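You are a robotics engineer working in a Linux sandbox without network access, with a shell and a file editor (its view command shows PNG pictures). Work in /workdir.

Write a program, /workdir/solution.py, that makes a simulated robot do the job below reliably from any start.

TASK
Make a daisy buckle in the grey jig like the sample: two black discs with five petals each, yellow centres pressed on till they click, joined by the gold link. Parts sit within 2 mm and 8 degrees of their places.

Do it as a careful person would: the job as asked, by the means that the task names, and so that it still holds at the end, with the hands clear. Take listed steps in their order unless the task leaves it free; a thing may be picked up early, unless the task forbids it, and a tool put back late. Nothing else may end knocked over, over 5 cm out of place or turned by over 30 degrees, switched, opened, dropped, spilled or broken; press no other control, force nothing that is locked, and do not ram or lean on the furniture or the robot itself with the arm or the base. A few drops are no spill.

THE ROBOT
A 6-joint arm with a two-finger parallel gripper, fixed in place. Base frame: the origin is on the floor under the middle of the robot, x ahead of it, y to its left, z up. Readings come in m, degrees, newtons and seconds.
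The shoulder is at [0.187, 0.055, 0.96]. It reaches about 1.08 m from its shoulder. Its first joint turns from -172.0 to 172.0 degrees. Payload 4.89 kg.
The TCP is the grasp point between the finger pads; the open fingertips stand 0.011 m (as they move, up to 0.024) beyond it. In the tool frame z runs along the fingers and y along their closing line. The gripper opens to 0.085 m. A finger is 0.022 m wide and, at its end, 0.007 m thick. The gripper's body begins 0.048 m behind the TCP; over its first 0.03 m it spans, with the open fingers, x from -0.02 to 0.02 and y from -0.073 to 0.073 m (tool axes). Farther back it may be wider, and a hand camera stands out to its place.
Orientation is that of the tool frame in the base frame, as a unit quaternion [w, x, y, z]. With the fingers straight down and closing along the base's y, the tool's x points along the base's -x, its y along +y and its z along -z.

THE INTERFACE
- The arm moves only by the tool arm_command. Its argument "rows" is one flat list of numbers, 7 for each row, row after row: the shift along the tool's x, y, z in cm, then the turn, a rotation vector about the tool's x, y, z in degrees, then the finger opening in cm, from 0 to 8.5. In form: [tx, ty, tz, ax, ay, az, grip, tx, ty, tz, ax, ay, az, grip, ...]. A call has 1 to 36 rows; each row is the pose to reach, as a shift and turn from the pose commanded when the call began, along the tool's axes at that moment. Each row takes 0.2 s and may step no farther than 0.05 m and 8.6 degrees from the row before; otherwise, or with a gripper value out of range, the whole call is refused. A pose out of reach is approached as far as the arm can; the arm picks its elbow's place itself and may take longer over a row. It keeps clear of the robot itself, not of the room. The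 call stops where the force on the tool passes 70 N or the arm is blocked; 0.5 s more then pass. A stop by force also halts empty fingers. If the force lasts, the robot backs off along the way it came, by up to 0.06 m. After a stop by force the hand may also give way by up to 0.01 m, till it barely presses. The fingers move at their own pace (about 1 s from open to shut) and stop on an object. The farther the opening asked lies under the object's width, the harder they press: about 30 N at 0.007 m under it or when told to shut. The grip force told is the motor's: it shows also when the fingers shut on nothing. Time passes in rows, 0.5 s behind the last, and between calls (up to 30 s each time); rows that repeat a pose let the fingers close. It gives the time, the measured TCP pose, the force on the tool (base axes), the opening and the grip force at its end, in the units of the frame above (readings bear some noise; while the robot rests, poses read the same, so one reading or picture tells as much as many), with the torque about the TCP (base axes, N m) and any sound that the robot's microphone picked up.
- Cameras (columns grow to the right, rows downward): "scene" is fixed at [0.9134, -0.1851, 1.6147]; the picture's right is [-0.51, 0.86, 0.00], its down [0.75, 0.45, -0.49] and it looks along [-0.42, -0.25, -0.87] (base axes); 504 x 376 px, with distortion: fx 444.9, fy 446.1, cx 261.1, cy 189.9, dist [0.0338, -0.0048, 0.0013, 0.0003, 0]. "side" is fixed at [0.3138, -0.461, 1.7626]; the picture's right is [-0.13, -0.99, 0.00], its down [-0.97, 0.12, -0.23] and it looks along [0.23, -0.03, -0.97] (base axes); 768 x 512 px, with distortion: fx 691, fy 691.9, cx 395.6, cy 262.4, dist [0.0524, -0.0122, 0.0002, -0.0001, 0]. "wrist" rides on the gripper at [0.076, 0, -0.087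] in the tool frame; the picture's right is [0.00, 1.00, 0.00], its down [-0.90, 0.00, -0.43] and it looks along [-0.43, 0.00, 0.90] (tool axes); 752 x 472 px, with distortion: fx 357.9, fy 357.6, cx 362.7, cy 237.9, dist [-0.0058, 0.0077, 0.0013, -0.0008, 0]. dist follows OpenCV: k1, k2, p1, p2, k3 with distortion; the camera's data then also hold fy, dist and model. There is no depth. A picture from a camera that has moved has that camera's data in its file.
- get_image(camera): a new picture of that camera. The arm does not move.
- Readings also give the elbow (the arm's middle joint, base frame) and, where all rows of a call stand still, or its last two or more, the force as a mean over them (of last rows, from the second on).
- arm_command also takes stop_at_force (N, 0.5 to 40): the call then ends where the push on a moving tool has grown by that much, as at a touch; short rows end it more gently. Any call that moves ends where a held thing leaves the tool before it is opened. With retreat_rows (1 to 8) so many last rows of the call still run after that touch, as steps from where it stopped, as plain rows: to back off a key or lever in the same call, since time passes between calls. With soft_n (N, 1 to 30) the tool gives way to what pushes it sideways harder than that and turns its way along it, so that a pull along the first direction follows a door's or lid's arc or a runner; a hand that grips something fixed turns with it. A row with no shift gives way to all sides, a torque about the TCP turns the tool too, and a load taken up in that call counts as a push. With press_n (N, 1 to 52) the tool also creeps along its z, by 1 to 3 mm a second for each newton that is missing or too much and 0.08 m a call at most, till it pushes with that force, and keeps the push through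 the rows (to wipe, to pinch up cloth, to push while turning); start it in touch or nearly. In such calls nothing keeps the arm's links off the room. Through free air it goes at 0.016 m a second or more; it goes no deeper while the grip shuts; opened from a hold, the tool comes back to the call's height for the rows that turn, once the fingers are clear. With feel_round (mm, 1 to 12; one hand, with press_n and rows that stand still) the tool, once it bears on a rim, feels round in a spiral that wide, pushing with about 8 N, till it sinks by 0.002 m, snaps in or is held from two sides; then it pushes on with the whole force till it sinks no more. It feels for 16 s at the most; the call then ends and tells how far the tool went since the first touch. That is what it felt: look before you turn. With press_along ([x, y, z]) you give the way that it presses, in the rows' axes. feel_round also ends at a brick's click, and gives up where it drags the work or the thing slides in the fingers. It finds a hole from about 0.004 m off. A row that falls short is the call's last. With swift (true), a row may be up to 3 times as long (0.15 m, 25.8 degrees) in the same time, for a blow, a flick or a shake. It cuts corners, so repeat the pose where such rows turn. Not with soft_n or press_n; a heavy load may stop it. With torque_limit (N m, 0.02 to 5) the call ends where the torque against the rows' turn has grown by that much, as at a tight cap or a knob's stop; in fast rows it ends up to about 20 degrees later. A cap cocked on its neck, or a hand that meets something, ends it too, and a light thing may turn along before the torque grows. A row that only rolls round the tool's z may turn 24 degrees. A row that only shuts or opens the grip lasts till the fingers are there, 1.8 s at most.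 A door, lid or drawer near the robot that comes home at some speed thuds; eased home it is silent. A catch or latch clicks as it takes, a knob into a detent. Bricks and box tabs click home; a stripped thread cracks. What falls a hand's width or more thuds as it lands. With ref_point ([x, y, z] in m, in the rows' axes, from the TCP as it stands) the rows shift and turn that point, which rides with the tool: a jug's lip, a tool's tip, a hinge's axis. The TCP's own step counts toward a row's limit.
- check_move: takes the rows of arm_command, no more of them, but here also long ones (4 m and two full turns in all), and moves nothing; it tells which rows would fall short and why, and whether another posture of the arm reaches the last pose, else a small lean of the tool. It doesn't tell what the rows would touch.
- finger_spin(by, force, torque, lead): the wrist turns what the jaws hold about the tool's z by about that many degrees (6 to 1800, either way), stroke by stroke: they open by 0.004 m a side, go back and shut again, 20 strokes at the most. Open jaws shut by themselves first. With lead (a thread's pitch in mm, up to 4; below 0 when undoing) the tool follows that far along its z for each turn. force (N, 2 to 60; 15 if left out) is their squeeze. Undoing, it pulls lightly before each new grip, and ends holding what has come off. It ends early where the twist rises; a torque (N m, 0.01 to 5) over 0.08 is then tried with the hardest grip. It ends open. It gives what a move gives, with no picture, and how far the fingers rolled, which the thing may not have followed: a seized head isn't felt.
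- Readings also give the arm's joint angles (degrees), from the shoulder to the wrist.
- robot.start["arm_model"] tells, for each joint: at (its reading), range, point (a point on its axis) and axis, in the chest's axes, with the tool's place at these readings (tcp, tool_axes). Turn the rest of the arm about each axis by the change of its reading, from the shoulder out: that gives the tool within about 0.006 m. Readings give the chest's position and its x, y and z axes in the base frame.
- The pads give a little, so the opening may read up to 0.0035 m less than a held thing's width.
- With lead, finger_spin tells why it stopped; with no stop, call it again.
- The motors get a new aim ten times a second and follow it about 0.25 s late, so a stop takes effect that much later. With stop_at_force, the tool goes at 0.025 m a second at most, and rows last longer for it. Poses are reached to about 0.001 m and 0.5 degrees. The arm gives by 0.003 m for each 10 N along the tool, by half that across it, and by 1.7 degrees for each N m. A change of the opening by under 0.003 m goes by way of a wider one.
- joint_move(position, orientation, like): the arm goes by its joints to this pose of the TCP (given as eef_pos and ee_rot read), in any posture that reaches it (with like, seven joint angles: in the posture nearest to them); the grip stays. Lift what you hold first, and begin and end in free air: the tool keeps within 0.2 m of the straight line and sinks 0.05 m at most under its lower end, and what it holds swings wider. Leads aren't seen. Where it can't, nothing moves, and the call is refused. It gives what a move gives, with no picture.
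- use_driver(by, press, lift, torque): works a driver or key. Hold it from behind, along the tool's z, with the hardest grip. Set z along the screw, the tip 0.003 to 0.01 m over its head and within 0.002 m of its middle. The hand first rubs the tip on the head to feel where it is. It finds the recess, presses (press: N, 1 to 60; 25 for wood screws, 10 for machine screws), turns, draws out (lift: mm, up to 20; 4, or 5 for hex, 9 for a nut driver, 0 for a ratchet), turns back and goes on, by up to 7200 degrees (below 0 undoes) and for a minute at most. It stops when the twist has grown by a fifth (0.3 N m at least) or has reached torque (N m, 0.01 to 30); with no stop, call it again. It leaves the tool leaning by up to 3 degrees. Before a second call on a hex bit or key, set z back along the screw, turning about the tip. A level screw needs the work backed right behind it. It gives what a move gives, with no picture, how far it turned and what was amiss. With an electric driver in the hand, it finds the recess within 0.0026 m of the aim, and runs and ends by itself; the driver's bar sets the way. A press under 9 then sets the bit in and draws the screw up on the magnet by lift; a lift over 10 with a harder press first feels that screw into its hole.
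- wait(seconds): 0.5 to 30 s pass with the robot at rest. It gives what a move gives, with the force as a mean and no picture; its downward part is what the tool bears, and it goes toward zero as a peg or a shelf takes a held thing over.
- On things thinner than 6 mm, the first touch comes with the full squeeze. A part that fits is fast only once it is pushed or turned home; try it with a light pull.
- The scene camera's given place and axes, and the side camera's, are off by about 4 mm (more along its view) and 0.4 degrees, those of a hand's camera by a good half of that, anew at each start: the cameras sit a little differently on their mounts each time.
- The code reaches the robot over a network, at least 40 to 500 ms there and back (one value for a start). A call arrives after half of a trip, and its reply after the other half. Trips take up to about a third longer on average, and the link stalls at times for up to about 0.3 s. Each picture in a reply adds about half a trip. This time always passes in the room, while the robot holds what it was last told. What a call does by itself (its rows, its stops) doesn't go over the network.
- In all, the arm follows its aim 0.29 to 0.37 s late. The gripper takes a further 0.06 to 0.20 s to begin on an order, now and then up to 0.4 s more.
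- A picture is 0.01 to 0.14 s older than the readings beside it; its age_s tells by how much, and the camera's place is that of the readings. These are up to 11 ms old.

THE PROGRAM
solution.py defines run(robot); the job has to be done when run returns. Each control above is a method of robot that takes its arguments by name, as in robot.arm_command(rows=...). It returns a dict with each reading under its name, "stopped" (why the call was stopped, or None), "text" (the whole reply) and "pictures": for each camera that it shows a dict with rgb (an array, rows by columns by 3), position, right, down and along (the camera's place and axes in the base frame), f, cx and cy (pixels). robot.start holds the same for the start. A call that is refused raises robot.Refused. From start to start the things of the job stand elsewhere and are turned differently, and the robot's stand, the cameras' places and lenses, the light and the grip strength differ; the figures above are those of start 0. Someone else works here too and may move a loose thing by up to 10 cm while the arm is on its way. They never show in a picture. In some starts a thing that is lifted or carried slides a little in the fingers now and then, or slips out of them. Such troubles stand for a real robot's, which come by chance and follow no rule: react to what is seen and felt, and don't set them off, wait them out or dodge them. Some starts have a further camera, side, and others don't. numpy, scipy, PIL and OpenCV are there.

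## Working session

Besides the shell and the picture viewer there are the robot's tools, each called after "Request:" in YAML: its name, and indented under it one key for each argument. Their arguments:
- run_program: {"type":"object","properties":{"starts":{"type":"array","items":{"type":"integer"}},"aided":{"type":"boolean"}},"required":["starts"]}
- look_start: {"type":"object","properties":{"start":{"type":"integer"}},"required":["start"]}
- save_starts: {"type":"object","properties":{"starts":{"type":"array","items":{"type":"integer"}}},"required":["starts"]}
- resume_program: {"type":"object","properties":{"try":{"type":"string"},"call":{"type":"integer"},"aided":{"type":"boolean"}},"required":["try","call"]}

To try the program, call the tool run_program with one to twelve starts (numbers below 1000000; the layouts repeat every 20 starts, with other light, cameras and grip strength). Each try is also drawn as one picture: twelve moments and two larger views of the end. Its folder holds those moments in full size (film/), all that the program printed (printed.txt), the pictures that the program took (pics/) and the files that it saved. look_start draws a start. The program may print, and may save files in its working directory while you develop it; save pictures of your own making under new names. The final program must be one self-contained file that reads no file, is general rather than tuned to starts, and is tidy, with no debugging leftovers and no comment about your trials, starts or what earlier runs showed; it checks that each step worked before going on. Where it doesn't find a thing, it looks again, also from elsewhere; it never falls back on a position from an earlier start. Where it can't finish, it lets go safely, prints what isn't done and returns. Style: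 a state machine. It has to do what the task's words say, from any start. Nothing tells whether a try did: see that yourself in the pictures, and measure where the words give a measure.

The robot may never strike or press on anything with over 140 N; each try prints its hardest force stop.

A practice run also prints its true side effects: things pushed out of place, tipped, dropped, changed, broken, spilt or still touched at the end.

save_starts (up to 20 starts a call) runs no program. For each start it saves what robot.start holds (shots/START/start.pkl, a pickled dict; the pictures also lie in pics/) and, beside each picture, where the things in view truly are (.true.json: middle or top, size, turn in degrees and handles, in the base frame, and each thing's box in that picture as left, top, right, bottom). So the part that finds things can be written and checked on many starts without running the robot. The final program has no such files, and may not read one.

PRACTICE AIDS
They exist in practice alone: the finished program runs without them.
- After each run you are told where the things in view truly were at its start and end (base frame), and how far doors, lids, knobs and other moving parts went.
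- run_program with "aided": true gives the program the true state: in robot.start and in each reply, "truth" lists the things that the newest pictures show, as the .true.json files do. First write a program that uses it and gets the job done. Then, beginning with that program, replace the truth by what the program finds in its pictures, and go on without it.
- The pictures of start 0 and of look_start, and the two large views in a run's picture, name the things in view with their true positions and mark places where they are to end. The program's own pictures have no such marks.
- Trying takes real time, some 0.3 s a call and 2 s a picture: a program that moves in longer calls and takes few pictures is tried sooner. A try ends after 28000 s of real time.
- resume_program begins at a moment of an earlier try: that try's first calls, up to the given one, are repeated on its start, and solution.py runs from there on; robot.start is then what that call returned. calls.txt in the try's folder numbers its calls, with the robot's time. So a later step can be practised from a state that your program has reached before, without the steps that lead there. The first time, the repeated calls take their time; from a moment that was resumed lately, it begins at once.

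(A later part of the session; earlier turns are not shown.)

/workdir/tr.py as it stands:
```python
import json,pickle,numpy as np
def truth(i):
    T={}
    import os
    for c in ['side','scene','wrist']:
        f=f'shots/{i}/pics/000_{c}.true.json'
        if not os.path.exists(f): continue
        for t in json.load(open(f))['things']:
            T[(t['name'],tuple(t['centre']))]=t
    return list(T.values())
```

View /workdir/runs/002_start8/pics/000_side.png

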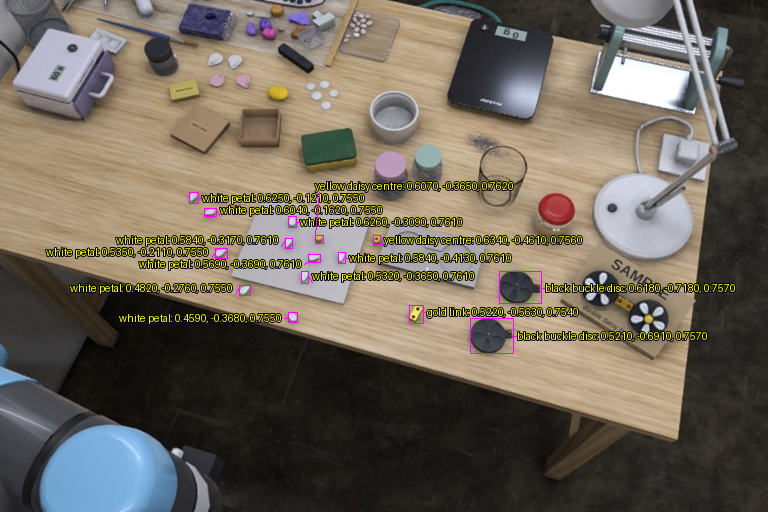

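```bash
cd /workdir; mkdir -p dev; cat > dev/base.py <<'E'
import numpy as np, cv2, pickle, time
from scipy.spatial.transform import Rotation as Rot

def quat(q): return Rot.from_quat([q[1],q[2],q[3],q[0]]).as_matrix()
def rx(a): return Rot.from_euler('x',a,degrees=True).as_matrix()
def ry(a): return Rot.from_euler('y',a,degrees=True).as_matrix()
def rz(a): return Rot.from_euler('z',a,degrees=True).as_matrix()
DOWN=np.diag([-1.,1.,-1.])
def down(yaw,pitch=0.): return rz(yaw)@DOWN@ry(pitch)
CAMP=np.array([0.076,0,-0.087]); CAMA=np.array([-0.43,0,0.9029])

class Arm:
    def __init__(s,robot):
        s.r=robot; s.last=robot.start
        s.p=np.array(robot.start['eef_pos'],float); s.R=quat(robot.start['ee_rot']); s.g=8.5
        s.log=[]
    def rows(s,way,step=0.04,turn=8.0):
        out=[];p,R=s.p,s.R
        for q,Q,g in way:
            q=np.array(q,float)
            rv=Rot.from_matrix(R.T@Q).as_rotvec()
            n=max(1,int(np.ceil(max(np.linalg.norm(q-p)/step,np.degrees(np.linalg.norm(rv))/turn)-1e-9)))
            for k in range(1,n+1):
                out.append((p+(q-p)*k/n,R@Rot.from_rotvec(rv*k/n).as_matrix(),g))
            p,R=q,Q
        return out
    def send(s,poses,**kw):
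        while poses:
            ch,poses=poses[:36],poses[36:]
            fl=[]
            for p,R,g in ch:
                fl+=list(100*s.R.T@(p-s.p))+list(Rot.from_matrix(s.R.T@R).as_rotvec(degrees=True))+[g]
            s.last=s.r.arm_command(rows=[float(x) for x in fl],**kw)
            s.p,s.R,s.g=ch[-1]
            if s.last['stopped']:
                print('STOP',s.last['stopped'])
                s.p=np.array(s.last['eef_pos']); s.R=quat(s.last['ee_rot'])
                break
        return s.last
    def go(s,p=None,R=None,g=None,step=0.04,hold=0,**kw):
        p=s.p if p is None else np.array(p,float); R=s.R if R is None else R; g=s.g if g is None else g
        return s.send(s.rows([(p,R,g)],step)+[(p,R,g)]*hold,**kw)
    def err(s):
        return np.round(1000*(np.array(s.last['eef_pos'])-s.p),2), np.round(Rot.from_matrix(quat(s.last['ee_rot'])@s.R.T).as_rotvec(degrees=True),2)
    def snap(s,name='',cam='wrist'):
        d=s.r.get_image(camera=cam); s.last=d
        s.log.append((name,{k:v for k,v in d.items()},s.p.copy(),s.R.copy()))
        return d
    def look(s,pt,yaw,pitch,dist,name=''):
        R=down(yaw,pitch); p=np.array(pt)-R@(CAMP+CAMA*dist)
        s.go(p,R,hold=1); d=s.snap(name); print(name,s.err(),d['joint angles'],d['time']); return d
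    def save(s): pickle.dump(s.log,open('log.pkl','wb'))
E
cat > dev/e1.py <<'E'
def run(robot):
    a=Arm(robot)
    T=robot.start['truth']; print(T[:2])
    a.go([0.55,-0.45,0.95],down(0)); print(a.last['text']); print(a.last.keys(), a.last.get('pictures',{}).keys())
    print(a.snap('over')['text'])
    for nm,pt in [('disc',[0.539,-0.584,0.757]),('link',[0.477,-0.482,0.755]),('petal',[0.554,-0.378,0.755]),('centre',[0.628,-0.348,0.756]),('jig',[0.63,-0.46,0.757])]:
        for yaw,pitch,dist in [(0,25,0.15),(0,0,0.135),(-90,0,0.135),(-90,25,0.15)]:
            a.look(pt,yaw,pitch,dist+(0.015 if nm=='jig' else 0),f'{nm}_{yaw}_{pitch}')
        a.go(a.p+[0,0,0.03])
    a.go(a.p+[0,0,0.08])
    a.look([0.62,-0.79,0.79],-30,10,0.19,'sample')
    a.look([0.62,-0.79,0.79],0,0,0.17,'sample')
    a.save()
E
cat dev/base.py dev/e1.py > solution.py
```

```text
(no output)
```

Request:
run_program:
  starts: [0]
  aided: true

```text
start 0: the program crashed; ended at 6 s after 4 calls; force stops 0; side effects: none; picture: runs/003_start0/film.png
truly, at the start (base frame, m): black buckle disc middle [0.539, -0.584, 0.757], turned -16.0 degrees; white petal middle [0.517, -0.172, 0.761], turned 140.0 degrees; white petal middle [0.498, -0.246, 0.761], turned 128.0 degrees; white petal middle [0.505, -0.294, 0.761], turned 32.0 degrees; white petal middle [0.48, -0.4, 0.755], turned -38.0 degrees; white petal middle [0.549, -0.144, 0.761], turned 14.0 degrees; black buckle disc middle [0.636, -0.62, 0.757], turned -90.0 degrees; white petal middle [0.555, -0.192, 0.761], turned 10.0 degrees; white petal middle [0.585, -0.268, 0.761], turned 90.0 degrees; white petal middle [0.554, -0.378, 0.755], turned 41.0 degrees; white petal middle [0.695, -0.182, 0.755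], turned 151.0 degrees; white petal middle [0.694, -0.229, 0.755], turned 90.0 degrees; gold link middle [0.477, -0.482, 0.754], turned 128.0 degrees; yellow daisy centre middle [0.707, -0.264, 0.756], turned 98.0 degrees; yellow daisy centre middle [0.628, -0.348, 0.756], turned -2.0 degrees; petal tile middle [0.559, -0.216, 0.753], turned -81.0 degrees
truly, at the end (base frame, m): black buckle disc middle [0.539, -0.584, 0.757], turned -16.0 degrees; white petal middle [0.517, -0.172, 0.761], turned 140.0 degrees; white petal middle [0.498, -0.246, 0.761], turned 128.0 degrees; white petal middle [0.505, -0.294, 0.761], turned 32.0 degrees; white petal middle [0.48, -0.4, 0.755], turned -38.0 degrees; white petal middle [0.549, -0.144, 0.761], turned 14.0 degrees; black buckle disc middle [0.636, -0.62, 0.757], turned -90.0 degrees; white petal middle [0.555, -0.192, 0.761], turned 10.0 degrees; white petal middle [0.585, -0.268, 0.761], turned 90.0 degrees; white petal middle [0.554, -0.378, 0.755], turned 41.0 degrees; white petal middle [0.695, -0.182, 0.755], turned 151.0 degrees; white petal middle [0.694, -0.229, 0.755], turned 90.0 degrees; gold link middle [0.477, -0.482, 0.754], turned 128.0 degrees; yellow daisy centre middle [0.707, -0.264, 0.756], turned 98.0 degrees; yellow daisy centre middle [0.628, -0.348, 0.756], turned -2.0 degrees; dial middle [0.755, -0.645, 0.798], turned to 0.0 degrees (shut 0.0, open 355.0)
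truly, parts that move: dial turns from 0 (shut) to 355 (open) degrees: 0 at the start, 0 to 0 on the way, 0 at the end
[{'name': 'black buckle disc', 'centre': [0.539, -0.584, 0.757], 'size': [0.069, 0.058, 0.014], 'yaw': -16.0, 'tilt': 0, 'foot_top_z': [0.75, 0.764]}, {'name': 'white petal', 'centre': [0.517, -0.172, 0.761], 'size': [0.018, 0.012, 0.01], 'yaw': 140.0, 'tilt': 0, 'foot_top_z': [0.756, 0.766]}]
time: 2.3
eef_pos: [0.5493, -0.4486, 0.9501]
ee_rot: [-0.002, 0.0, 1.0, 0.001]
force: [-0.4, -0.1, -0.1]
ft_torque: [0.0, -0.02, 0.02]
gripper_width: 0.0857
gripper_force: 0.0
joint angles: [-54.1, 26.3, 0.0, 86.0, 112.1, 90.1, -54.2]
elbow: [0.1751, -0.1481, 1.3416]
joints allow a turn about the tool's z of: [230.0, -120.0]
chest position: [0.0002, 0.0, 0.9602]
chest axes: [[1.0, 0.0, 0.0], [0.0, 1.0, 0.0], [0.0, 0.0, 1.0]]
dict_keys(['stopped', 'text', 'time', 'eef_pos', 'ee_rot', 'force', 'ft_torque', 'gripper_width', 'gripper_force', 'joint angles', 'elbow', "joints allow a turn about the tool's z of", 'chest position', 'chest axes', 'truth', 'pictures']) dict_keys([])
taken
Traceback (most recent call last):
  File "solution.py", line 60, in run
    a.look(pt,yaw,pitch,dist+(0.015 if nm=='jig' else 0),f'{nm}_{yaw}_{pitch}')
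    ~~~~~~^^^^^^^^^^^^^^^^^^^^^^^^^^^^^^^^^^^^^^^^^^^^^^^^^^^^^^^^^^^^^^^^^^^^^
  File "solution.py", line 51, in look
    s.go(p,R,hold=1); d=s.snap(name); print(name,s.err(),d['joint angles'],d['time']); return d
                                                 ~~~~~^^
  File "solution.py", line 44, in err
    return np.round(1000*(np.array(s.last['eef_pos'])-s.p),2), np.round(Rot.from_matrix(quat(s.last['ee_rot'])@s.R.T).as_rotvec(degrees=True),2)
                                   ~~~~~~^^^^^^^^^^^
KeyError: 'eef_pos'
```

```bash
cd /workdir; python3 - <<'E'
s=open('dev/base.py').read()
s=s.replace("d=s.r.get_image(camera=cam); s.last=d\n        s.log.append((name,{k:v for k,v in d.items()},s.p.copy(),s.R.copy()))","d=s.r.get_image(camera=cam)\n        s.log.append(dict(name=name,pic=d['pictures'][cam],truth=d.get('truth'),read={k:v for k,v in s.last.items() if k not in('pictures','truth')},p=s.p.copy(),R=s.R.copy()))")
s=s.replace("print(name,s.err(),d['joint angles'],d['time'])","print(name,s.err(),s.last['joint angles'],s.last['time'])")
open('dev/base.py','w').write(s)
E
sed -i "s/print(a.snap('over')\['text'\])/print(a.snap('over').keys())/" dev/e1.py
cat dev/base.py dev/e1.py > solution.py
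```

```text
(no output)
```

Request:
run_program:
  starts: [0]
  aided: true

```text
start 0: the program ran to its end; ended at 83 s after 52 calls; force stops 0; side effects: none; picture: runs/004_start0/film.png
truly, at the start (base frame, m): black buckle disc middle [0.539, -0.584, 0.757], turned -16.0 degrees; white petal middle [0.517, -0.172, 0.761], turned 140.0 degrees; white petal middle [0.498, -0.246, 0.761], turned 128.0 degrees; white petal middle [0.505, -0.294, 0.761], turned 32.0 degrees; white petal middle [0.48, -0.4, 0.755], turned -38.0 degrees; white petal middle [0.549, -0.144, 0.761], turned 14.0 degrees; black buckle disc middle [0.636, -0.62, 0.757], turned -90.0 degrees; white petal middle [0.555, -0.192, 0.761], turned 10.0 degrees; white petal middle [0.585, -0.268, 0.761], turned 90.0 degrees; white petal middle [0.554, -0.378, 0.755], turned 41.0 degrees; white petal middle [0.695, -0.182, 0.755], turned 151.0 degrees; white petal middle [0.694, -0.229, 0.755], turned 90.0 degrees; gold link middle [0.477, -0.482, 0.754], turned 128.0 degrees; yellow daisy centre middle [0.707, -0.264, 0.756], turned 98.0 degrees; yellow daisy centre middle [0.628, -0.348, 0.756], turned -2.0 degrees; petal tile middle [0.559, -0.216, 0.753], turned -81.0 degrees
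truly, at the end (base frame, m): black buckle disc middle [0.539, -0.584, 0.757], turned -16.0 degrees; white petal middle [0.517, -0.172, 0.761], turned 140.0 degrees; white petal middle [0.498, -0.246, 0.761], turned 128.0 degrees; white petal middle [0.505, -0.294, 0.761], turned 32.0 degrees; white petal middle [0.48, -0.4, 0.755], turned -38.0 degrees; white petal middle [0.549, -0.144, 0.761], turned 14.0 degrees; black buckle disc middle [0.636, -0.62, 0.757], turned -90.0 degrees; white petal middle [0.555, -0.192, 0.761], turned 10.0 degrees; white petal middle [0.585, -0.268, 0.761], turned 90.0 degrees; white petal middle [0.554, -0.378, 0.755], turned 41.0 degrees; white petal middle [0.695, -0.182, 0.755], turned 151.0 degrees; white petal middle [0.694, -0.229, 0.755], turned 90.0 degrees; gold link middle [0.477, -0.482, 0.754], turned 128.0 degrees; yellow daisy centre middle [0.707, -0.264, 0.756], turned 98.0 degrees; yellow daisy centre middle [0.628, -0.348, 0.756], turned -2.0 degrees; dial middle [0.755, -0.645, 0.798], turned to 0.0 degrees (shut 0.0, open 355.0)
truly, parts that move: dial turns from 0 (shut) to 355 (open) degrees: 0 at the start, 0 to 0 on the way, 0 at the end
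,  1.01]), array([0.11, 0.  , 0.23])) [-59.7, 49.0, 0.0, 72.3, 121.2, 90.0, -59.9] 8.0
disc_-90_0 (array([-0.2 ,  0.35,  0.41]), array([ 0.08, -0.08,  0.16])) [-61.6, 49.2, 0.0, 72.0, 121.2, 89.9, 28.3] 12.3
disc_-90_25 (array([-0.4 , -0.21,  0.06]), array([ 0.  , -0.04,  0.16])) [-65.2, 63.4, 0.0, 40.7, 81.1, 79.9, 22.5] 14.9
link_0_25 (array([-0.99,  0.6 ,  1.36]), array([0.05, 0.07, 0.22])) [-51.8, 44.6, 0.0, 79.7, 108.0, 109.5, -49.2] 20.3
link_0_0 (array([-0.25, -0.1 ,  0.41]), array([-0.11,  0.  ,  0.11])) [-59.9, 36.2, 0.0, 97.4, 133.7, 90.0, -60.0] 22.8
link_-90_0 (array([ 0.1 , -0.75,  0.81]), array([0.16, 0.  , 0.16])) [-62.1, 36.5, 0.0, 96.8, 133.2, 90.0, 27.8] 27.0
link_-90_25 (array([ 0.4 , -0.11,  0.46]), array([ 0.07, -0.1 ,  0.06])) [-66.3, 45.7, 0.0, 75.6, 98.3, 80.1, 21.7] 29.7
petal_0_25 (array([-1.59, -0.4 , -1.44]), array([0.05, 0.07, 0.22])) [-41.7, 44.7, 0.0, 79.1, 104.5, 106.4, -39.1] 35.0
petal_0_0 (array([-0.65,  0.3 , -0.29]), array([0.  , 0.23, 0.  ])) [-48.5, 35.1, 0.0, 99.7, 134.6, 90.2, -48.6] 37.7
petal_-90_0 (array([-0.4 , -1.05,  0.81]), array([ 0.16,  0.  , -0.16])) [-51.0, 34.7, 0.0, 100.2, 134.7, 89.9, 39.0] 41.9
petal_-90_25 (array([-0.1 ,  0.99,  0.76]), array([-0.09,  0.06,  0.1 ])) [-56.7, 41.9, 0.0, 83.3, 103.9, 76.8, 30.7] 44.5
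centre_0_25 (array([ 0.71, -0.6 ,  0.66]), array([ 0.22, -0.04, -0.05])) [-36.3, 50.8, 0.0, 66.2, 96.4, 104.3, -33.7] 49.9
centre_0_0 (array([-0.65,  0.3 , -0.39]), array([-0.11, -0.11, -0.11])) [-42.1, 39.4, 0.0, 91.4, 131.0, 90.0, -42.0] 52.5
centre_-90_0 (array([ 0.2 , -0.45,  0.81]), array([-0.24,  0.08,  0.08])) [-44.2, 38.9, 0.0, 92.1, 131.1, 90.2, 45.8] 56.6
centre_-90_25 (array([-0.3 , -0.31,  1.36]), array([-0.17,  0.18, -0.04])) [-50.6, 45.8, 0.0, 76.0, 102.1, 74.7, 36.8] 59.2
jig_0_25 (array([-0.67, -1.5 , -0.04]), array([-0.05,  0.18, -0.22])) [-42.4, 58.6, 0.0, 49.1, 88.5, 106.7, -39.3] 64.7
jig_0_0 (array([ 0.2 , -0.2 ,  0.77]), array([0.  , 0.11, 0.  ])) [-48.7, 45.0, 0.0, 77.8, 122.7, 90.1, -48.7] 67.2
jig_-90_0 (array([-0.2 , -0.3 ,  0.26]), array([0.08, 0.08, 0.32])) [-50.1, 44.8, 0.0, 78.2, 122.8, 90.0, 39.7] 71.5
jig_-90_25 (array([-0.6 ,  0.57, -0.64]), array([-0.09, -0.06, -0.1 ])) [-55.5, 55.3, 0.0, 55.0, 89.4, 76.1, 31.9] 74.0
sample (array([  2.45, 200.13,  27.54]), array([  8.56,   4.79, -38.74])) [-57.2, 75.1, 0.0, 1.3, 57.5, 84.3, 10.5] 79.0
sample (array([  3.3 , 204.2 ,  31.21]), array([  8.53,   4.91, -38.81])) [-56.6, 55.8, 0.0, 42.6, 89.6, 86.3, -17.9] 81.7
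```

```bash
cd /workdir; ls runs/004_start0 runs/004_start0/pics | head -30; cat runs/004_start0/calls.txt | cut -c1-200| head -8; cat > dev/vw.py <<'E'
import pickle,cv2,numpy as np,sys
def load(run): 
    import glob
    return pickle.load(open(glob.glob(f'/workdir/runs/{run}*/log.pkl')[0],'rb'))
def mont(ims,cols,path):
    h=max(i.shape[0] for i in ims);w=max(i.shape[1] for i in ims)
    ims=[cv2.copyMakeBorder(i,0,h-i.shape[0],0,w-i.shape[1],cv2.BORDER_CONSTANT) for i in ims]
    while len(ims)%cols: ims.append(np.zeros_like(ims[0]))
    cv2.imwrite(path,np.vstack([np.hstack(ims[i:i+cols]) for i in range(0,len(ims),cols)])[...,::-1])
def crop(im,cx,cy,w,h,s,gamma=1):
    c=cv2.getRectSubPix(im,(w,h),(float(cx),float(cy)))
    if gamma!=1: c=(255*(c/255.)**gamma).astype(np.uint8)
    return cv2.resize(c,None,fx=s,fy=s,interpolation=cv2.INTER_CUBIC)
E
cd dev; python3 -c "
from vw import *
L=load('004')
mont([L[i]['pic']['rgb'] for i in (0,1,17,18)],2,'../v/a.png')
mont([crop(L[i]['pic']['rgb'],363,238,240,220,3,0.6) for i in (1,2,3,4)],2,'../v/b.png')
mont([crop(L[i]['pic']['rgb'],363,238,90,80,4) for i in range(5,17)],4,'../v/c.png')
"
```

```text
runs/004_start0:
calls.txt
film
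film.png
log.pkl
pics
printed.txt
solution.py

runs/004_start0/pics:
000_scene.json
000_scene.png
000_side.json
000_side.png
000_wrist.json
000_wrist.png
002_wrist.json
002_wrist.png
005_wrist.json
005_wrist.png
007_wrist.json
007_wrist.png
010_wrist.json
010_wrist.png
012_wrist.json
012_wrist.png
016_wrist.json
016_wrist.png
018_wrist.json
018_wrist.png
1 2.3 s arm_command
2 2.8 s get_image
3 5.4 s arm_command
4 5.8 s get_image
5 8.0 s arm_command
6 8.5 s get_image
7 12.3 s arm_command
8 12.7 s get_image
```

View /workdir/v/a.png

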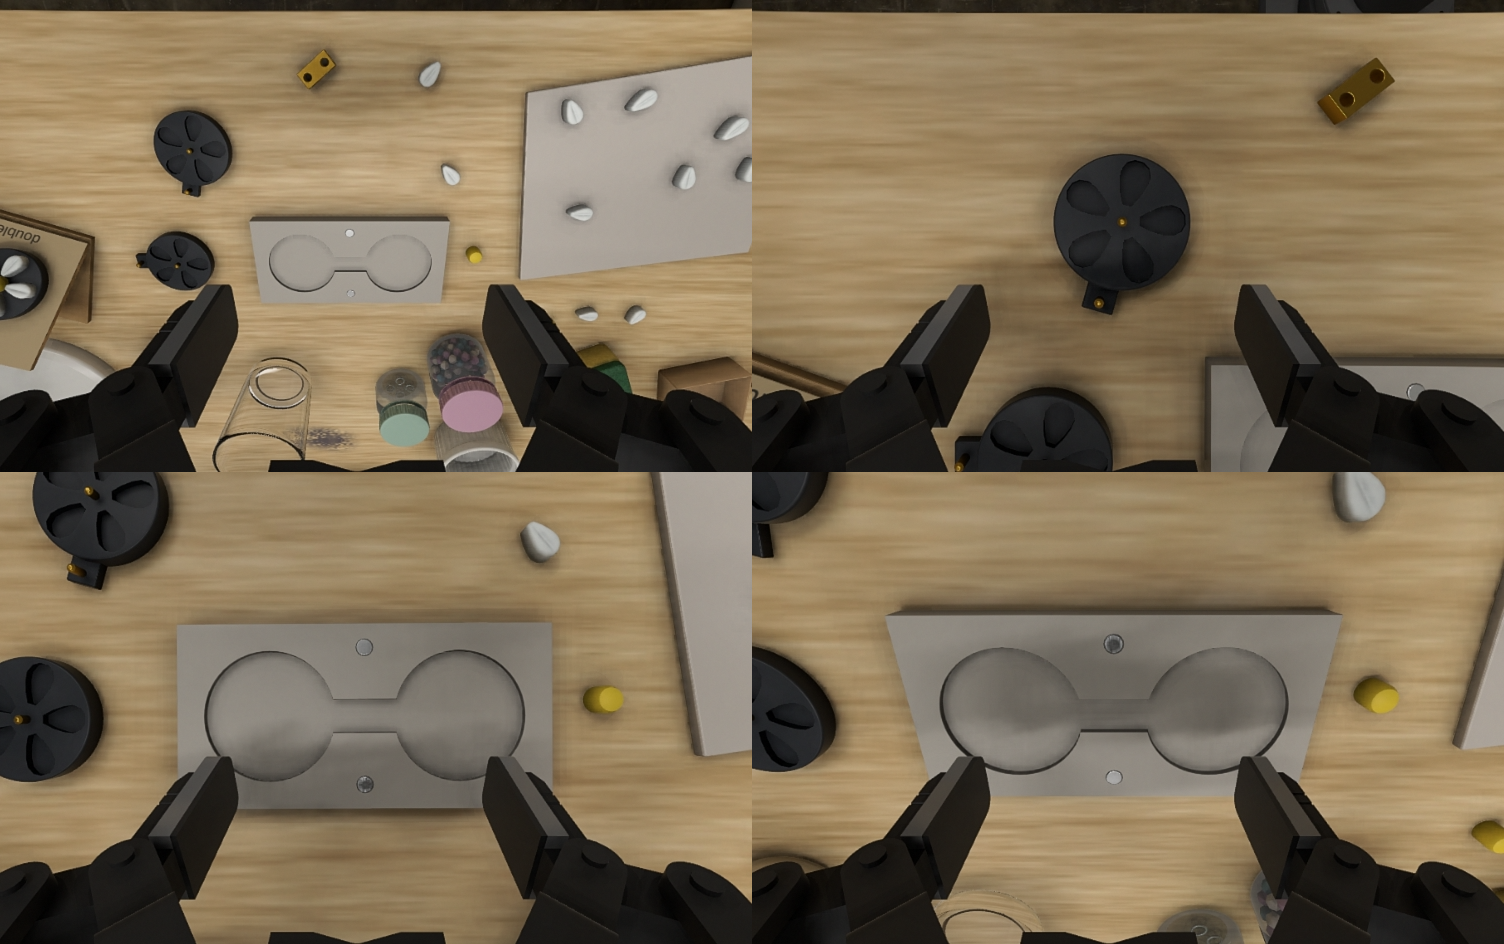

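View /workdir/v/b.png

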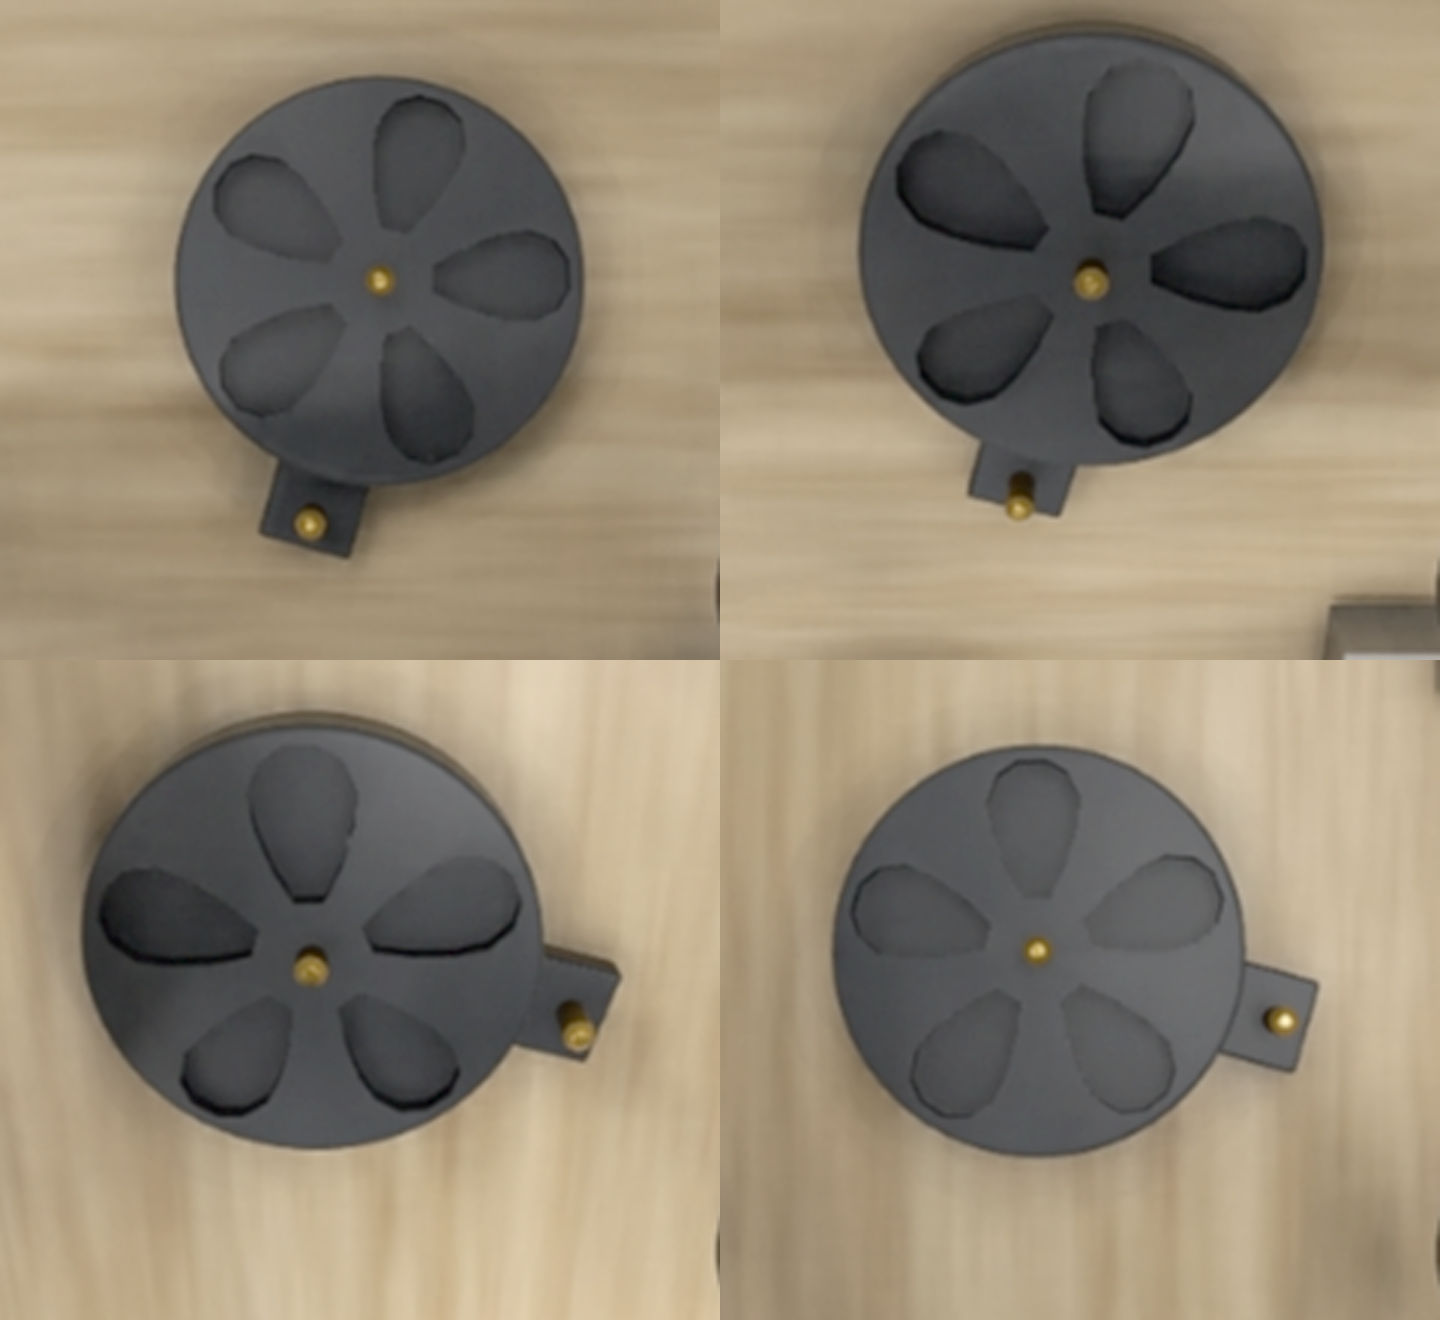

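View /workdir/v/c.png

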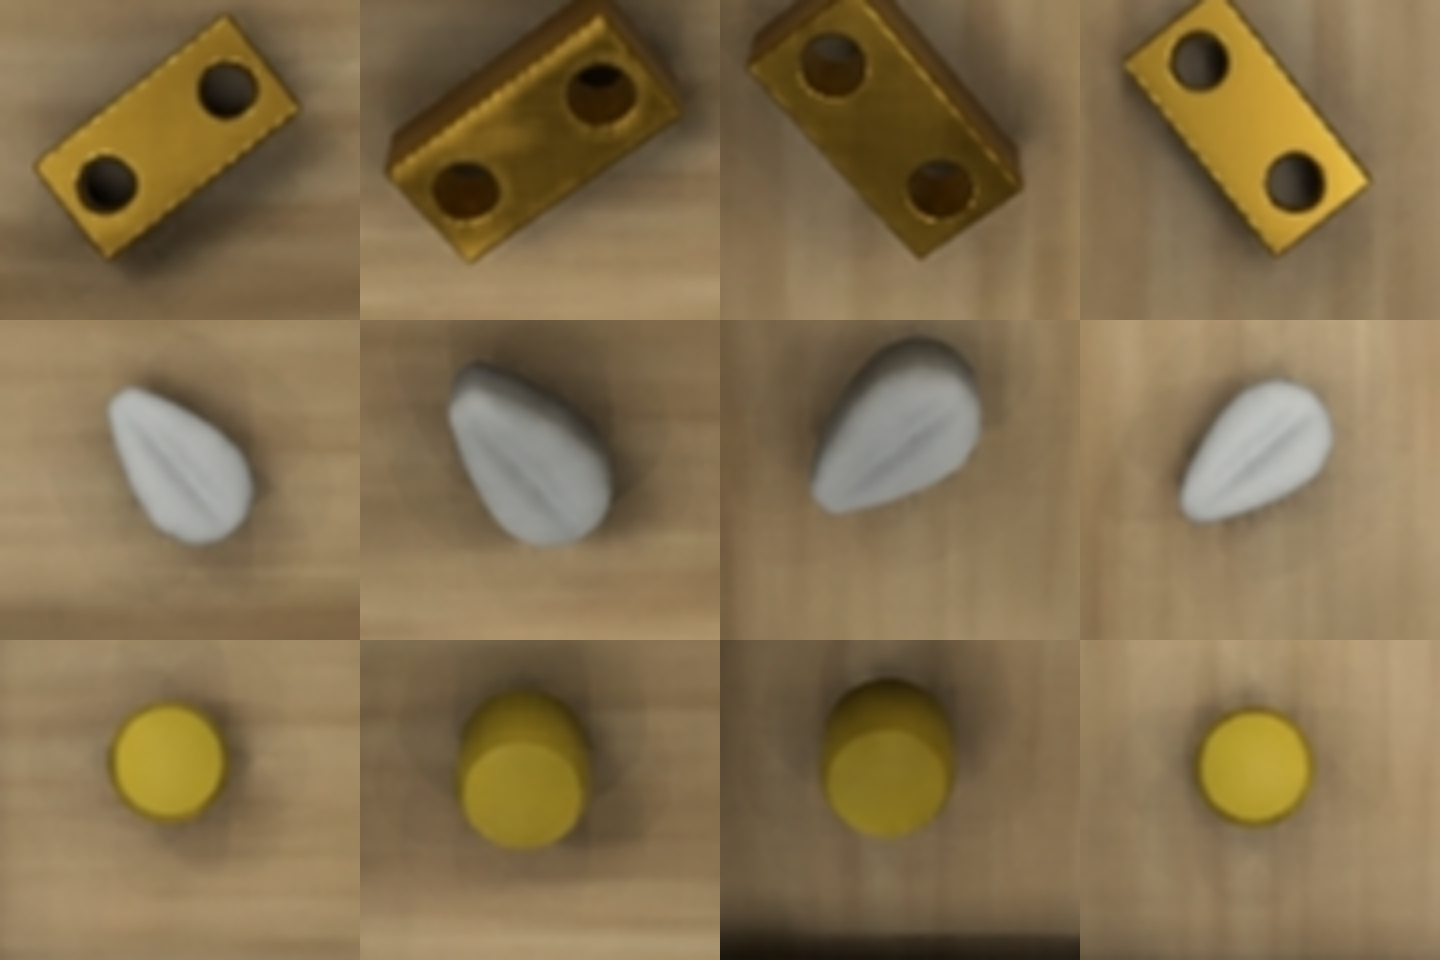

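```bash
cd /workdir; cat > dev/kin.py <<'E'
import numpy as np
from scipy.spatial.transform import Rotation as Rot
class Kin:
    def __init__(s,start):
        m=start['arm_model']; idx=[i for i,a in enumerate(m['axis']) if np.linalg.norm(a)>0.5]
        C=np.array(start['chest axes']).T; c=np.array(start['chest position'])
        s.idx=idx
        s.at=np.array(m['at'])[idx]; s.rng=np.array(m['range'])[idx]
        s.pt=np.array(m['point'])[idx]@C.T+c; s.ax=np.array(m['axis'])[idx]@C.T; s.ax/=np.linalg.norm(s.ax,axis=1)[:,None]
        s.tcp=C@np.array(m['tcp'])+c; s.R=C@np.array(m['tool_axes']).T
    def fk(s,q):
        R=np.eye(3);t=np.zeros(3);P=[];A=[]
        for i in range(6):
            P.append(R@s.pt[i]+t);A.append(R@s.ax[i])
            Q=Rot.from_rotvec(s.ax[i]*np.radians(q[i]-s.at[i])).as_matrix()
            t=R@(s.pt[i]-Q@s.pt[i])+t;R=R@Q
        return R@s.tcp+t,R@s.R,np.array(P),np.array(A)
    def ik(s,p,R,q):
        q=np.array(q,float)
        for it in range(60):
            x,Q,P,A=s.fk(q)
            e=np.r_[p-x,0.3*Rot.from_matrix(R@Q.T).as_rotvec()]
            if np.linalg.norm(e)<1e-5: return q
            J=np.vstack([np.cross(A,x-P).T,0.3*A.T])
            d=np.degrees(np.linalg.solve(J.T@J+1e-5*np.eye(6),J.T@e)); d*=min(1,25/np.abs(d).max())
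            q=np.clip(q+d,s.rng[:,0],s.rng[:,1])
        return None
E
cd dev; python3 -c "
from kin import *; from base import *; from vw import *
import sys; sys.path.insert(0,'..')
for i in range(20):
    d=pickle.load(open(f'../shots/{i}/start.pkl','rb')); k=Kin(d)
    x,R,P,A=k.fk(np.array([0,0,90,90,90,0.]))
    if i<3: print(np.round(P,4).tolist(),np.round(x,4), np.round(A,2).tolist())
    print(i,np.round(P[0],4),np.round(x,4),k.rng.tolist() if i<2 else '')
d=pickle.load(open(f'../shots/0/start.pkl','rb')); k=Kin(d)
for e in load('004')[:8]:
    q=np.array(e['read']['joint angles'])[k.idx]
    print(np.round(1000*(k.fk(q)[0]-e['read']['eef_pos']),1))
for pitch in (25,0,-10,-20,-30,-45):
  for r in np.arange(0.8,1.2,0.002):
    q=k.ik(np.array([0.06+r,0,0.765]),down(-8,pitch),[0,50,60,110,90,0])
    if q is None: print(pitch,r,ql);break
    ql=q.round(0)
"
cd ..; python3 -c "
from tr import *
for i in range(20):
    print(i,[round(float(np.hypot(t['centre'][0]-0.06,t['centre'][1])),3) for t in truth(i) if 'disc' in t['name']], max(round(float(np.hypot(t['centre'][0]-0.06,t['centre'][1])),3) for t in truth(i) if t['name'][:5] in ('white','yello','gold ')),min(round(float(np.hypot(t['centre'][0]-0.06,t['centre'][1])),3) for t in truth(i) if t['name'][:5] in ('white','yello','gold ')))
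"
```

```text
[[0.0601, 0.0, 0.9602], [0.0601, 0.1381, 0.9602], [0.0601, 0.007, 1.3852], [0.4521, 0.0072, 1.3852], [0.4521, 0.1342, 1.3852], [0.5521, 0.1342, 1.2852]] [0.552  0.1342 1.1432] [[0.0, 0.0, 1.0], [-0.0, 1.0, 0.0], [-0.0, 1.0, 0.0], [0.0, -1.0, 0.0], [-1.0, -0.0, -0.0], [0.0, -0.0, -1.0]]
0 [0.0601 0.     0.9602] [0.552  0.1342 1.1432] [[-170.0, 170.0], [-95.0, 112.0], [2.0, 164.0], [-66.0, 273.0], [-170.0, 170.0], [-175.0, 175.0]]
[[0.06, -0.0001, 0.9599], [0.06, 0.1379, 0.9599], [0.06, 0.0069, 1.3849], [0.452, 0.0071, 1.3849], [0.452, 0.1341, 1.3849], [0.552, 0.1341, 1.2849]] [0.552  0.1341 1.1428] [[0.0, 0.0, 1.0], [-0.0, 1.0, 0.0], [-0.0, 1.0, -0.0], [0.0, -1.0, -0.0], [-1.0, -0.0, -0.0], [0.0, 0.0, -1.0]]
1 [ 6.000e-02 -1.000e-04  9.599e-01] [0.552  0.1341 1.1428] [[-170.0, 170.0], [-95.0, 112.0], [2.0, 164.0], [-66.0, 273.0], [-170.0, 170.0], [-175.0, 175.0]]
[[0.06, 0.0, 0.96], [0.06, 0.138, 0.96], [0.06, 0.007, 1.385], [0.452, 0.0072, 1.385], [0.4519, 0.1342, 1.385], [0.5519, 0.1342, 1.2849]] [0.5519 0.1342 1.1429] [[0.0, 0.0, 1.0], [-0.0, 1.0, 0.0], [-0.0, 1.0, 0.0], [0.0, -1.0, 0.0], [-1.0, -0.0, 0.0], [-0.0, 0.0, -1.0]]
2 [0.06 0.   0.96] [0.5519 0.1342 1.1429] 
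3 [0.0599 0.     0.96  ] [0.5518 0.1342 1.1431] 
4 [0.0602 0.     0.9601] [0.5522 0.1341 1.1431] 
5 [ 5.990e-02 -1.000e-04  9.599e-01] [0.5518 0.1341 1.1429] 
6 [6.010e-02 1.000e-04 9.601e-01] [0.5521 0.1344 1.1431] 
7 [ 6.000e-02 -1.000e-04  9.597e-01] [0.552  0.1341 1.1428] 
8 [0.0602 0.     0.9598] [0.5522 0.1339 1.1427] 
9 [0.0601 0.     0.9602] [0.5521 0.1343 1.1432] 
10 [0.0599 0.     0.9598] [0.5519 0.1339 1.1428] 
11 [5.99e-02 2.00e-04 9.60e-01] [0.5519 0.1344 1.1429] 
12 [0.0598 0.     0.9599] [0.5517 0.134  1.1428] 
13 [ 6.000e-02 -1.000e-04  9.599e-01] [0.5519 0.1341 1.1429] 
14 [0.06   0.     0.9601] [0.5519 0.1342 1.1431] 
15 [5.990e-02 1.000e-04 9.601e-01] [0.5519 0.1343 1.1432] 
16 [0.0599 0.     0.9598] [0.5518 0.134  1.1427] 
17 [6.0e-02 1.0e-04 9.6e-01] [0.552  0.1342 1.1431] 
18 [0.0599 0.     0.9601] [0.5519 0.1342 1.1431] 
19 [6.0e-02 1.0e-04 9.6e-01] [0.5518 0.134  1.1429] 
[0.6 0.1 0.8]
[-0.1 -0.3  0.3]
[0.4 0.4 0.3]
[-0.1 -0.1  0.5]
[0.4 0.2 0.6]
[-0.3  0.4 -0.5]
[ 0.  -0.1  0.7]
[0.  0.1 0.1]
25 0.8140000000000001 [-9. 82.  7. 64. 91. -1.]
0 0.9260000000000002 [-8. 83.  7. 90. 90. -0.]
-10 0.9680000000000002 [ -8.  86.   4. 100.  90.   0.]
-20 1.0040000000000002 [ -8.  88.   5. 113.  90.   0.]
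-30 1.0340000000000003 [ -7.  91.   4. 124.  90.   1.]
-45 1.0620000000000003 [ -7.  93.   7. 145.  91.   1.]
0 [0.755, 0.846] 0.699 0.488
1 [0.786, 0.835] 0.8 0.446
2 [0.773, 0.832] 0.672 0.44
3 [0.723, 0.811] 0.664 0.43
4 [0.755, 0.862] 0.774 0.534
5 [0.752, 0.846] 0.719 0.53
6 [0.57, 0.689] 0.619 0.366
7 [0.891, 0.979] 0.822 0.568
8 [0.831, 0.909] 0.736 0.504
9 [0.918, 0.983] 0.941 0.64
10 [0.766, 0.843] 0.678 0.466
11 [0.794, 0.854] 0.716 0.47
12 [0.791, 0.885] 0.758 0.551
13 [0.786, 0.854] 0.711 0.487
14 [0.776, 0.895] 0.753 0.528
15 [0.811, 0.957] 0.793 0.584
16 [0.866, 0.832] 0.672 0.441
17 [0.708, 0.799] 0.694 0.475
18 [0.646, 0.733] 0.599 0.343
19 [0.682, 0.796] 0.77 0.432
```

```bash
cd /workdir; cat > dev/e2.py <<'E'
def run(robot):
    a=Arm(robot)
    T=robot.start['truth']
    a.go([0.55,-0.3,0.9],down(0)); print(a.err())
    for i in range(4):
        a.last=robot.wait(seconds=0.5); print('w',a.err(),a.last['force'])
    for i in range(6):
        a.go(a.p+[0.0002,0,0]); print('x',a.err())
    for i in range(6):
        a.go(a.p+[-0.0002,0,0]); print('-x',a.err())
    for i in range(3):
        a.go(a.p+[0,0,-0.01]); print('-z',a.err())
    for i in range(3):
        a.go(a.p+[0,0.01,0]); print('y',a.err())
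    for t in T:
        if t['tilt']:
            pt=t['centre']
            a.go([a.p[0],a.p[1],0.85])
            for yaw,pitch,dist in [(0,25,0.155),(0,0,0.155),(0,-25,0.15),(-90,-25,0.15),(-90,25,0.155),(70,-25,0.15)]:
                a.go(a.p+[0,0,0.02])
                a.look(pt,yaw,pitch,dist,f"{t['name']}_{t['tilt']}_{yaw}_{pitch}")
    a.go([0.55,-0.45,0.9],down(-40))
    a.look([0.62,-0.79,0.79],-50,-10,0.22,'sample')
    a.look([0.62,-0.79,0.79],-50,-30,0.2,'sample')
    a.go([0.55,-0.45,0.9],down(0))
    for t in T:
        if 'disc' in t['name'] and t['centre'][0]<0.6: 
            a.look(t['centre'],-20,-30,0.18,'disc'); a.look(t['centre'],-20,-45,0.2,'disc')
    a.go([0.55,-0.45,0.9],down(0))
    a.look([0.63,-0.46,0.757],0,-40,0.2,'jig')
    a.go([0.55,-0.45,0.9],down(0))
    a.save()
E
cat dev/base.py dev/e2.py > solution.py; python3 -c "
from tr import *
for t in truth(13): print(t['name'],t['centre'],t['yaw'],t['tilt'])"
```

```text
black buckle disc [0.602, -0.569, 0.757] 95.0 0
white petal [0.535, -0.106, 0.755] -106.0 180
white petal [0.587, -0.166, 0.761] -7.0 0
white petal [0.587, -0.214, 0.761] 10.0 0
white petal [0.579, -0.338, 0.755] 115.0 0
white petal [0.667, -0.021, 0.755] 77.0 0
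black buckle disc [0.687, -0.58, 0.757] -70.0 0
white petal [0.626, -0.138, 0.761] 122.0 0
white petal [0.639, -0.214, 0.761] 13.0 0
white petal [0.639, -0.262, 0.761] 11.0 0
white petal [0.702, -0.076, 0.755] -170.0 90
white petal [0.754, -0.153, 0.755] -4.0 0
gold link [0.583, -0.393, 0.754] 79.0 0
yellow daisy centre [0.692, -0.214, 0.762] 90.0 0
yellow daisy centre [0.658, -0.3, 0.756] 48.0 90
petal tile [0.64, -0.19, 0.753] -88.0 0
```

Request:
run_program:
  starts: [13]
  aided: true

```text
start 13: the program ran to its end; ended at 126 s after 90 calls; force stops 0; side effects: none; picture: runs/005_start13/film.png
truly, at the start (base frame, m): black buckle disc middle [0.602, -0.569, 0.757], turned 95.0 degrees; white petal middle [0.535, -0.106, 0.755], turned -106.0 degrees; white petal middle [0.587, -0.166, 0.761], turned -7.0 degrees; white petal middle [0.587, -0.214, 0.761], turned 10.0 degrees; white petal middle [0.579, -0.338, 0.755], turned 115.0 degrees; white petal middle [0.667, -0.021, 0.755], turned 77.0 degrees; black buckle disc middle [0.687, -0.58, 0.757], turned -70.0 degrees; white petal middle [0.626, -0.138, 0.761], turned 122.0 degrees; white petal middle [0.639, -0.214, 0.761], turned 13.0 degrees; white petal middle [0.639, -0.262, 0.761], turned 11.0 degrees; white petal middle [0.702, -0.076, 0.755], turned -170.0 degrees; white petal middle [0.754, -0.153, 0.755], turned -4.0 degrees; gold link middle [0.583, -0.393, 0.754], turned 79.0 degrees; yellow daisy centre middle [0.692, -0.214, 0.762], turned 90.0 degrees; yellow daisy centre middle [0.658, -0.3, 0.756], turned 48.0 degrees; petal tile middle [0.64, -0.19, 0.753], turned -88.0 degrees
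truly, at the end (base frame, m): black buckle disc middle [0.602, -0.569, 0.757], turned 95.0 degrees; white petal middle [0.535, -0.106, 0.755], turned -106.0 degrees; white petal middle [0.587, -0.166, 0.761], turned -7.0 degrees; white petal middle [0.587, -0.214, 0.761], turned 10.0 degrees; white petal middle [0.579, -0.338, 0.755], turned 115.0 degrees; white petal middle [0.667, -0.021, 0.755], turned 77.0 degrees; black buckle disc middle [0.687, -0.58, 0.757], turned -70.0 degrees; white petal middle [0.626, -0.138, 0.761], turned 122.0 degrees; white petal middle [0.639, -0.214, 0.761], turned 13.0 degrees; white petal middle [0.639, -0.262, 0.761], turned 11.0 degrees; white petal middle [0.702, -0.076, 0.755], turned -170.0 degrees; white petal middle [0.754, -0.153, 0.755], turned -4.0 degrees; gold link middle [0.583, -0.393, 0.754], turned 79.0 degrees; yellow daisy centre middle [0.692, -0.214, 0.762], turned 90.0 degrees; yellow daisy centre middle [0.658, -0.3, 0.756], turned 48.0 degrees; bead jar lid middle [0.8, -0.302, 0.816], turned 82.0 degrees
truly, parts that move: dial turns from 0 (shut) to 355 (open) degrees: 0 at the start, 0 to 0 on the way, 0 at the end
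_0_-25 (array([-0.15,  0.1 ,  0.34]), array([-0.09, -0.07, -0.14])) [-37.0, 19.1, 0.0, 143.1, 182.9, 75.3, -34.2] 36.8
white petal_180_-90_-25 (array([-0.5 ,  0.05,  0.54]), array([-0.08, -0.08,  0.02])) [-15.6, 22.6, 0.0, 128.0, 157.8, 114.1, 72.8] 41.6
white petal_180_-90_25 (array([ 0.1 , -0.35,  0.66]), array([ 0.16, -0.19,  0.12])) [-41.4, 23.5, 0.0, 116.9, 123.1, 71.3, 45.6] 45.5
white petal_180_70_-25 (array([-0.06, -0.36,  0.14]), array([0.2 , 0.03, 0.17])) [-42.0, 19.6, 0.0, 125.2, 134.6, 66.8, -114.2] 52.2
white petal_90_0_25 (array([0.15, 0.3 , 0.16]), array([-0.22, -0.04,  0.05])) [-15.5, 49.8, 0.0, 66.7, 92.4, 96.6, -14.0] 58.1
white petal_90_0_0 (array([-0.45, -0.4 ,  0.35]), array([-0.11,  0.  ,  0.  ])) [-18.4, 35.3, 0.0, 95.6, 130.9, 90.1, -18.5] 61.4
white petal_90_0_-25 (array([ 0.05,  0.5 , -0.16]), array([0.  , 0.04, 0.  ])) [-22.6, 32.0, 0.0, 117.2, 172.4, 80.6, -20.7] 64.7
white petal_90_-90_-25 (array([ 0.  , -0.15,  0.24]), array([-0.08, -0.08,  0.02])) [-8.8, 37.2, 0.0, 98.9, 140.4, 114.8, 80.2] 69.5
white petal_90_-90_25 (array([ 0.5 , -0.45,  0.06]), array([ 0.  , -0.28, -0.23])) [-29.6, 38.4, 0.0, 91.8, 117.4, 68.2, 58.2] 73.4
white petal_90_70_-25 (array([-0.06, -0.66,  0.24]), array([-0.22, -0.11, -0.05])) [-29.0, 34.5, 0.0, 101.0, 131.6, 65.4, -100.0] 80.2
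yellow daisy centre_90_0_25 (array([ 0.05, -1.  ,  0.36]), array([-0.11, -0.18,  0.02])) [-32.1, 51.2, 0.0, 64.4, 94.4, 103.0, -29.7] 86.3
yellow daisy centre_90_0_0 (array([ 0.25, -0.5 ,  0.05]), array([0.11, 0.34, 0.  ])) [-37.6, 37.7, 0.0, 91.0, 128.3, 90.2, -37.7] 89.5
yellow daisy centre_90_0_-25 (array([-0.05, -0.2 , -0.46]), array([0.  , 0.04, 0.  ])) [-45.3, 33.6, 0.0, 111.3, 163.0, 72.6, -42.5] 93.1
yellow daisy centre_90_-90_-25 (array([ 0.3 , -0.45,  0.04]), array([ 0.01, -0.14,  0.11])) [-29.8, 37.4, 0.0, 101.7, 152.2, 111.4, 57.5] 98.0
yellow daisy centre_90_-90_25 (array([ 0.3 , -0.35,  0.66]), array([-0.09, -0.06, -0.1 ])) [-46.4, 44.9, 0.0, 77.5, 103.8, 73.0, 40.9] 101.9
yellow daisy centre_90_70_-25 (array([ 0.34, -0.06,  0.14]), array([ 0.01, -0.24,  0.  ])) [-47.1, 39.8, 0.0, 88.4, 116.2, 67.8, -119.5] 108.6
sample (array([-0.46, -0.88,  0.09]), array([0.07, 0.22, 0.1 ])) [-63.8, 66.4, 0.0, 25.3, 101.3, 87.7, -13.7] 115.3
sample (array([-0.06, -0.78, -0.14]), array([ 0.09, -0.08,  0.19])) [-65.5, 54.5, 0.0, 62.7, 146.3, 82.1, -13.6] 117.3
jig (array([-0.59,  0.  , -0.46]), array([-0.07, -0.13, -0.15])) [-66.5, 36.1, 0.0, 110.9, 165.8, 53.9, -60.2] 123.2
```

```bash
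cd /workdir; head -26 runs/005_start13/printed.txt; cd dev; python3 -c "
from vw import *
L=load('005')
mont([crop(L[i]['pic']['rgb'],363,238,64,64,4) for i in range(18)],6,'../v/c.png')
mont([L[i]['pic']['rgb'] for i in (18,19,20)],2,'../v/a.png')
"
```

```text
(array([-0.8, -0.2,  0.8]), array([0.23, 0.  , 0.11]))
w (array([-0.5,  0.1,  1.1]), array([0., 0., 0.])) [-0.8, 0.1, 0.0]
w (array([-0.5,  0.1,  1.1]), array([0., 0., 0.])) [0.1, -0.3, 0.2]
w (array([-0.5,  0.1,  1.1]), array([0., 0., 0.])) [0.4, 0.0, 0.7]
w (array([-0.5,  0.1,  1.1]), array([0., 0., 0.])) [-0.1, -0.2, -0.3]
x (array([-0.7,  0.1,  1.1]), array([0., 0., 0.]))
x (array([-0.9,  0.1,  1.1]), array([0., 0., 0.]))
x (array([0. , 0.5, 1. ]), array([0., 0., 0.]))
x (array([-0.4,  0.5,  0.1]), array([0., 0., 0.]))
x (array([-0.2, -0.5,  0. ]), array([0., 0., 0.]))
x (array([-0.3, -0.5,  0. ]), array([0., 0., 0.]))
-x (array([-0.2, -0.5,  0. ]), array([0., 0., 0.]))
-x (array([ 0. , -0.5,  0. ]), array([0., 0., 0.]))
-x (array([ 0.3, -0.4,  0. ]), array([0., 0., 0.]))
-x (array([ 0.4, -0.5,  0. ]), array([0., 0., 0.]))
-x (array([ 0.6, -0.5,  0. ]), array([0., 0., 0.]))
-x (array([ 0.8, -0.5,  0. ]), array([0., 0., 0.]))
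-z (array([0.1, 0. , 0.1]), array([0.  , 0.  , 0.11]))
-z (array([ 0.1, -0.3,  0. ]), array([0., 0., 0.]))
-z (array([ 0. , -0.2, -0.2]), array([0., 0., 0.]))
y (array([-0.6,  0.2, -0.3]), array([0., 0., 0.]))
y (array([ 0.1, -0.5, -0.3]), array([0.  , 0.  , 0.11]))
y (array([ 0.4, -0. ,  1.1]), array([-0.11,  0.  ,  0.  ]))
white petal_180_0_25 (array([-0.95,  0.1 , -1.44]), array([-0.22,  0.07,  0.05])) [-22.3, 31.5, 0.0, 101.2, 109.4, 99.5, -20.3] 30.2
white petal_180_0_0 (array([-0.65, -0.6 , -0.15]), array([-0.23,  0.  , -0.11])) [-28.0, 19.1, 0.0, 123.5, 142.8, 90.2, -27.9] 33.5
white petal_180_0_-25 (array([-0.15,  0.1 ,  0.34]), array([-0.09, -0.07, -0.14])) [-37.0, 19.1, 0.0, 143.1, 182.9, 75.3, -34.2] 36.8
```

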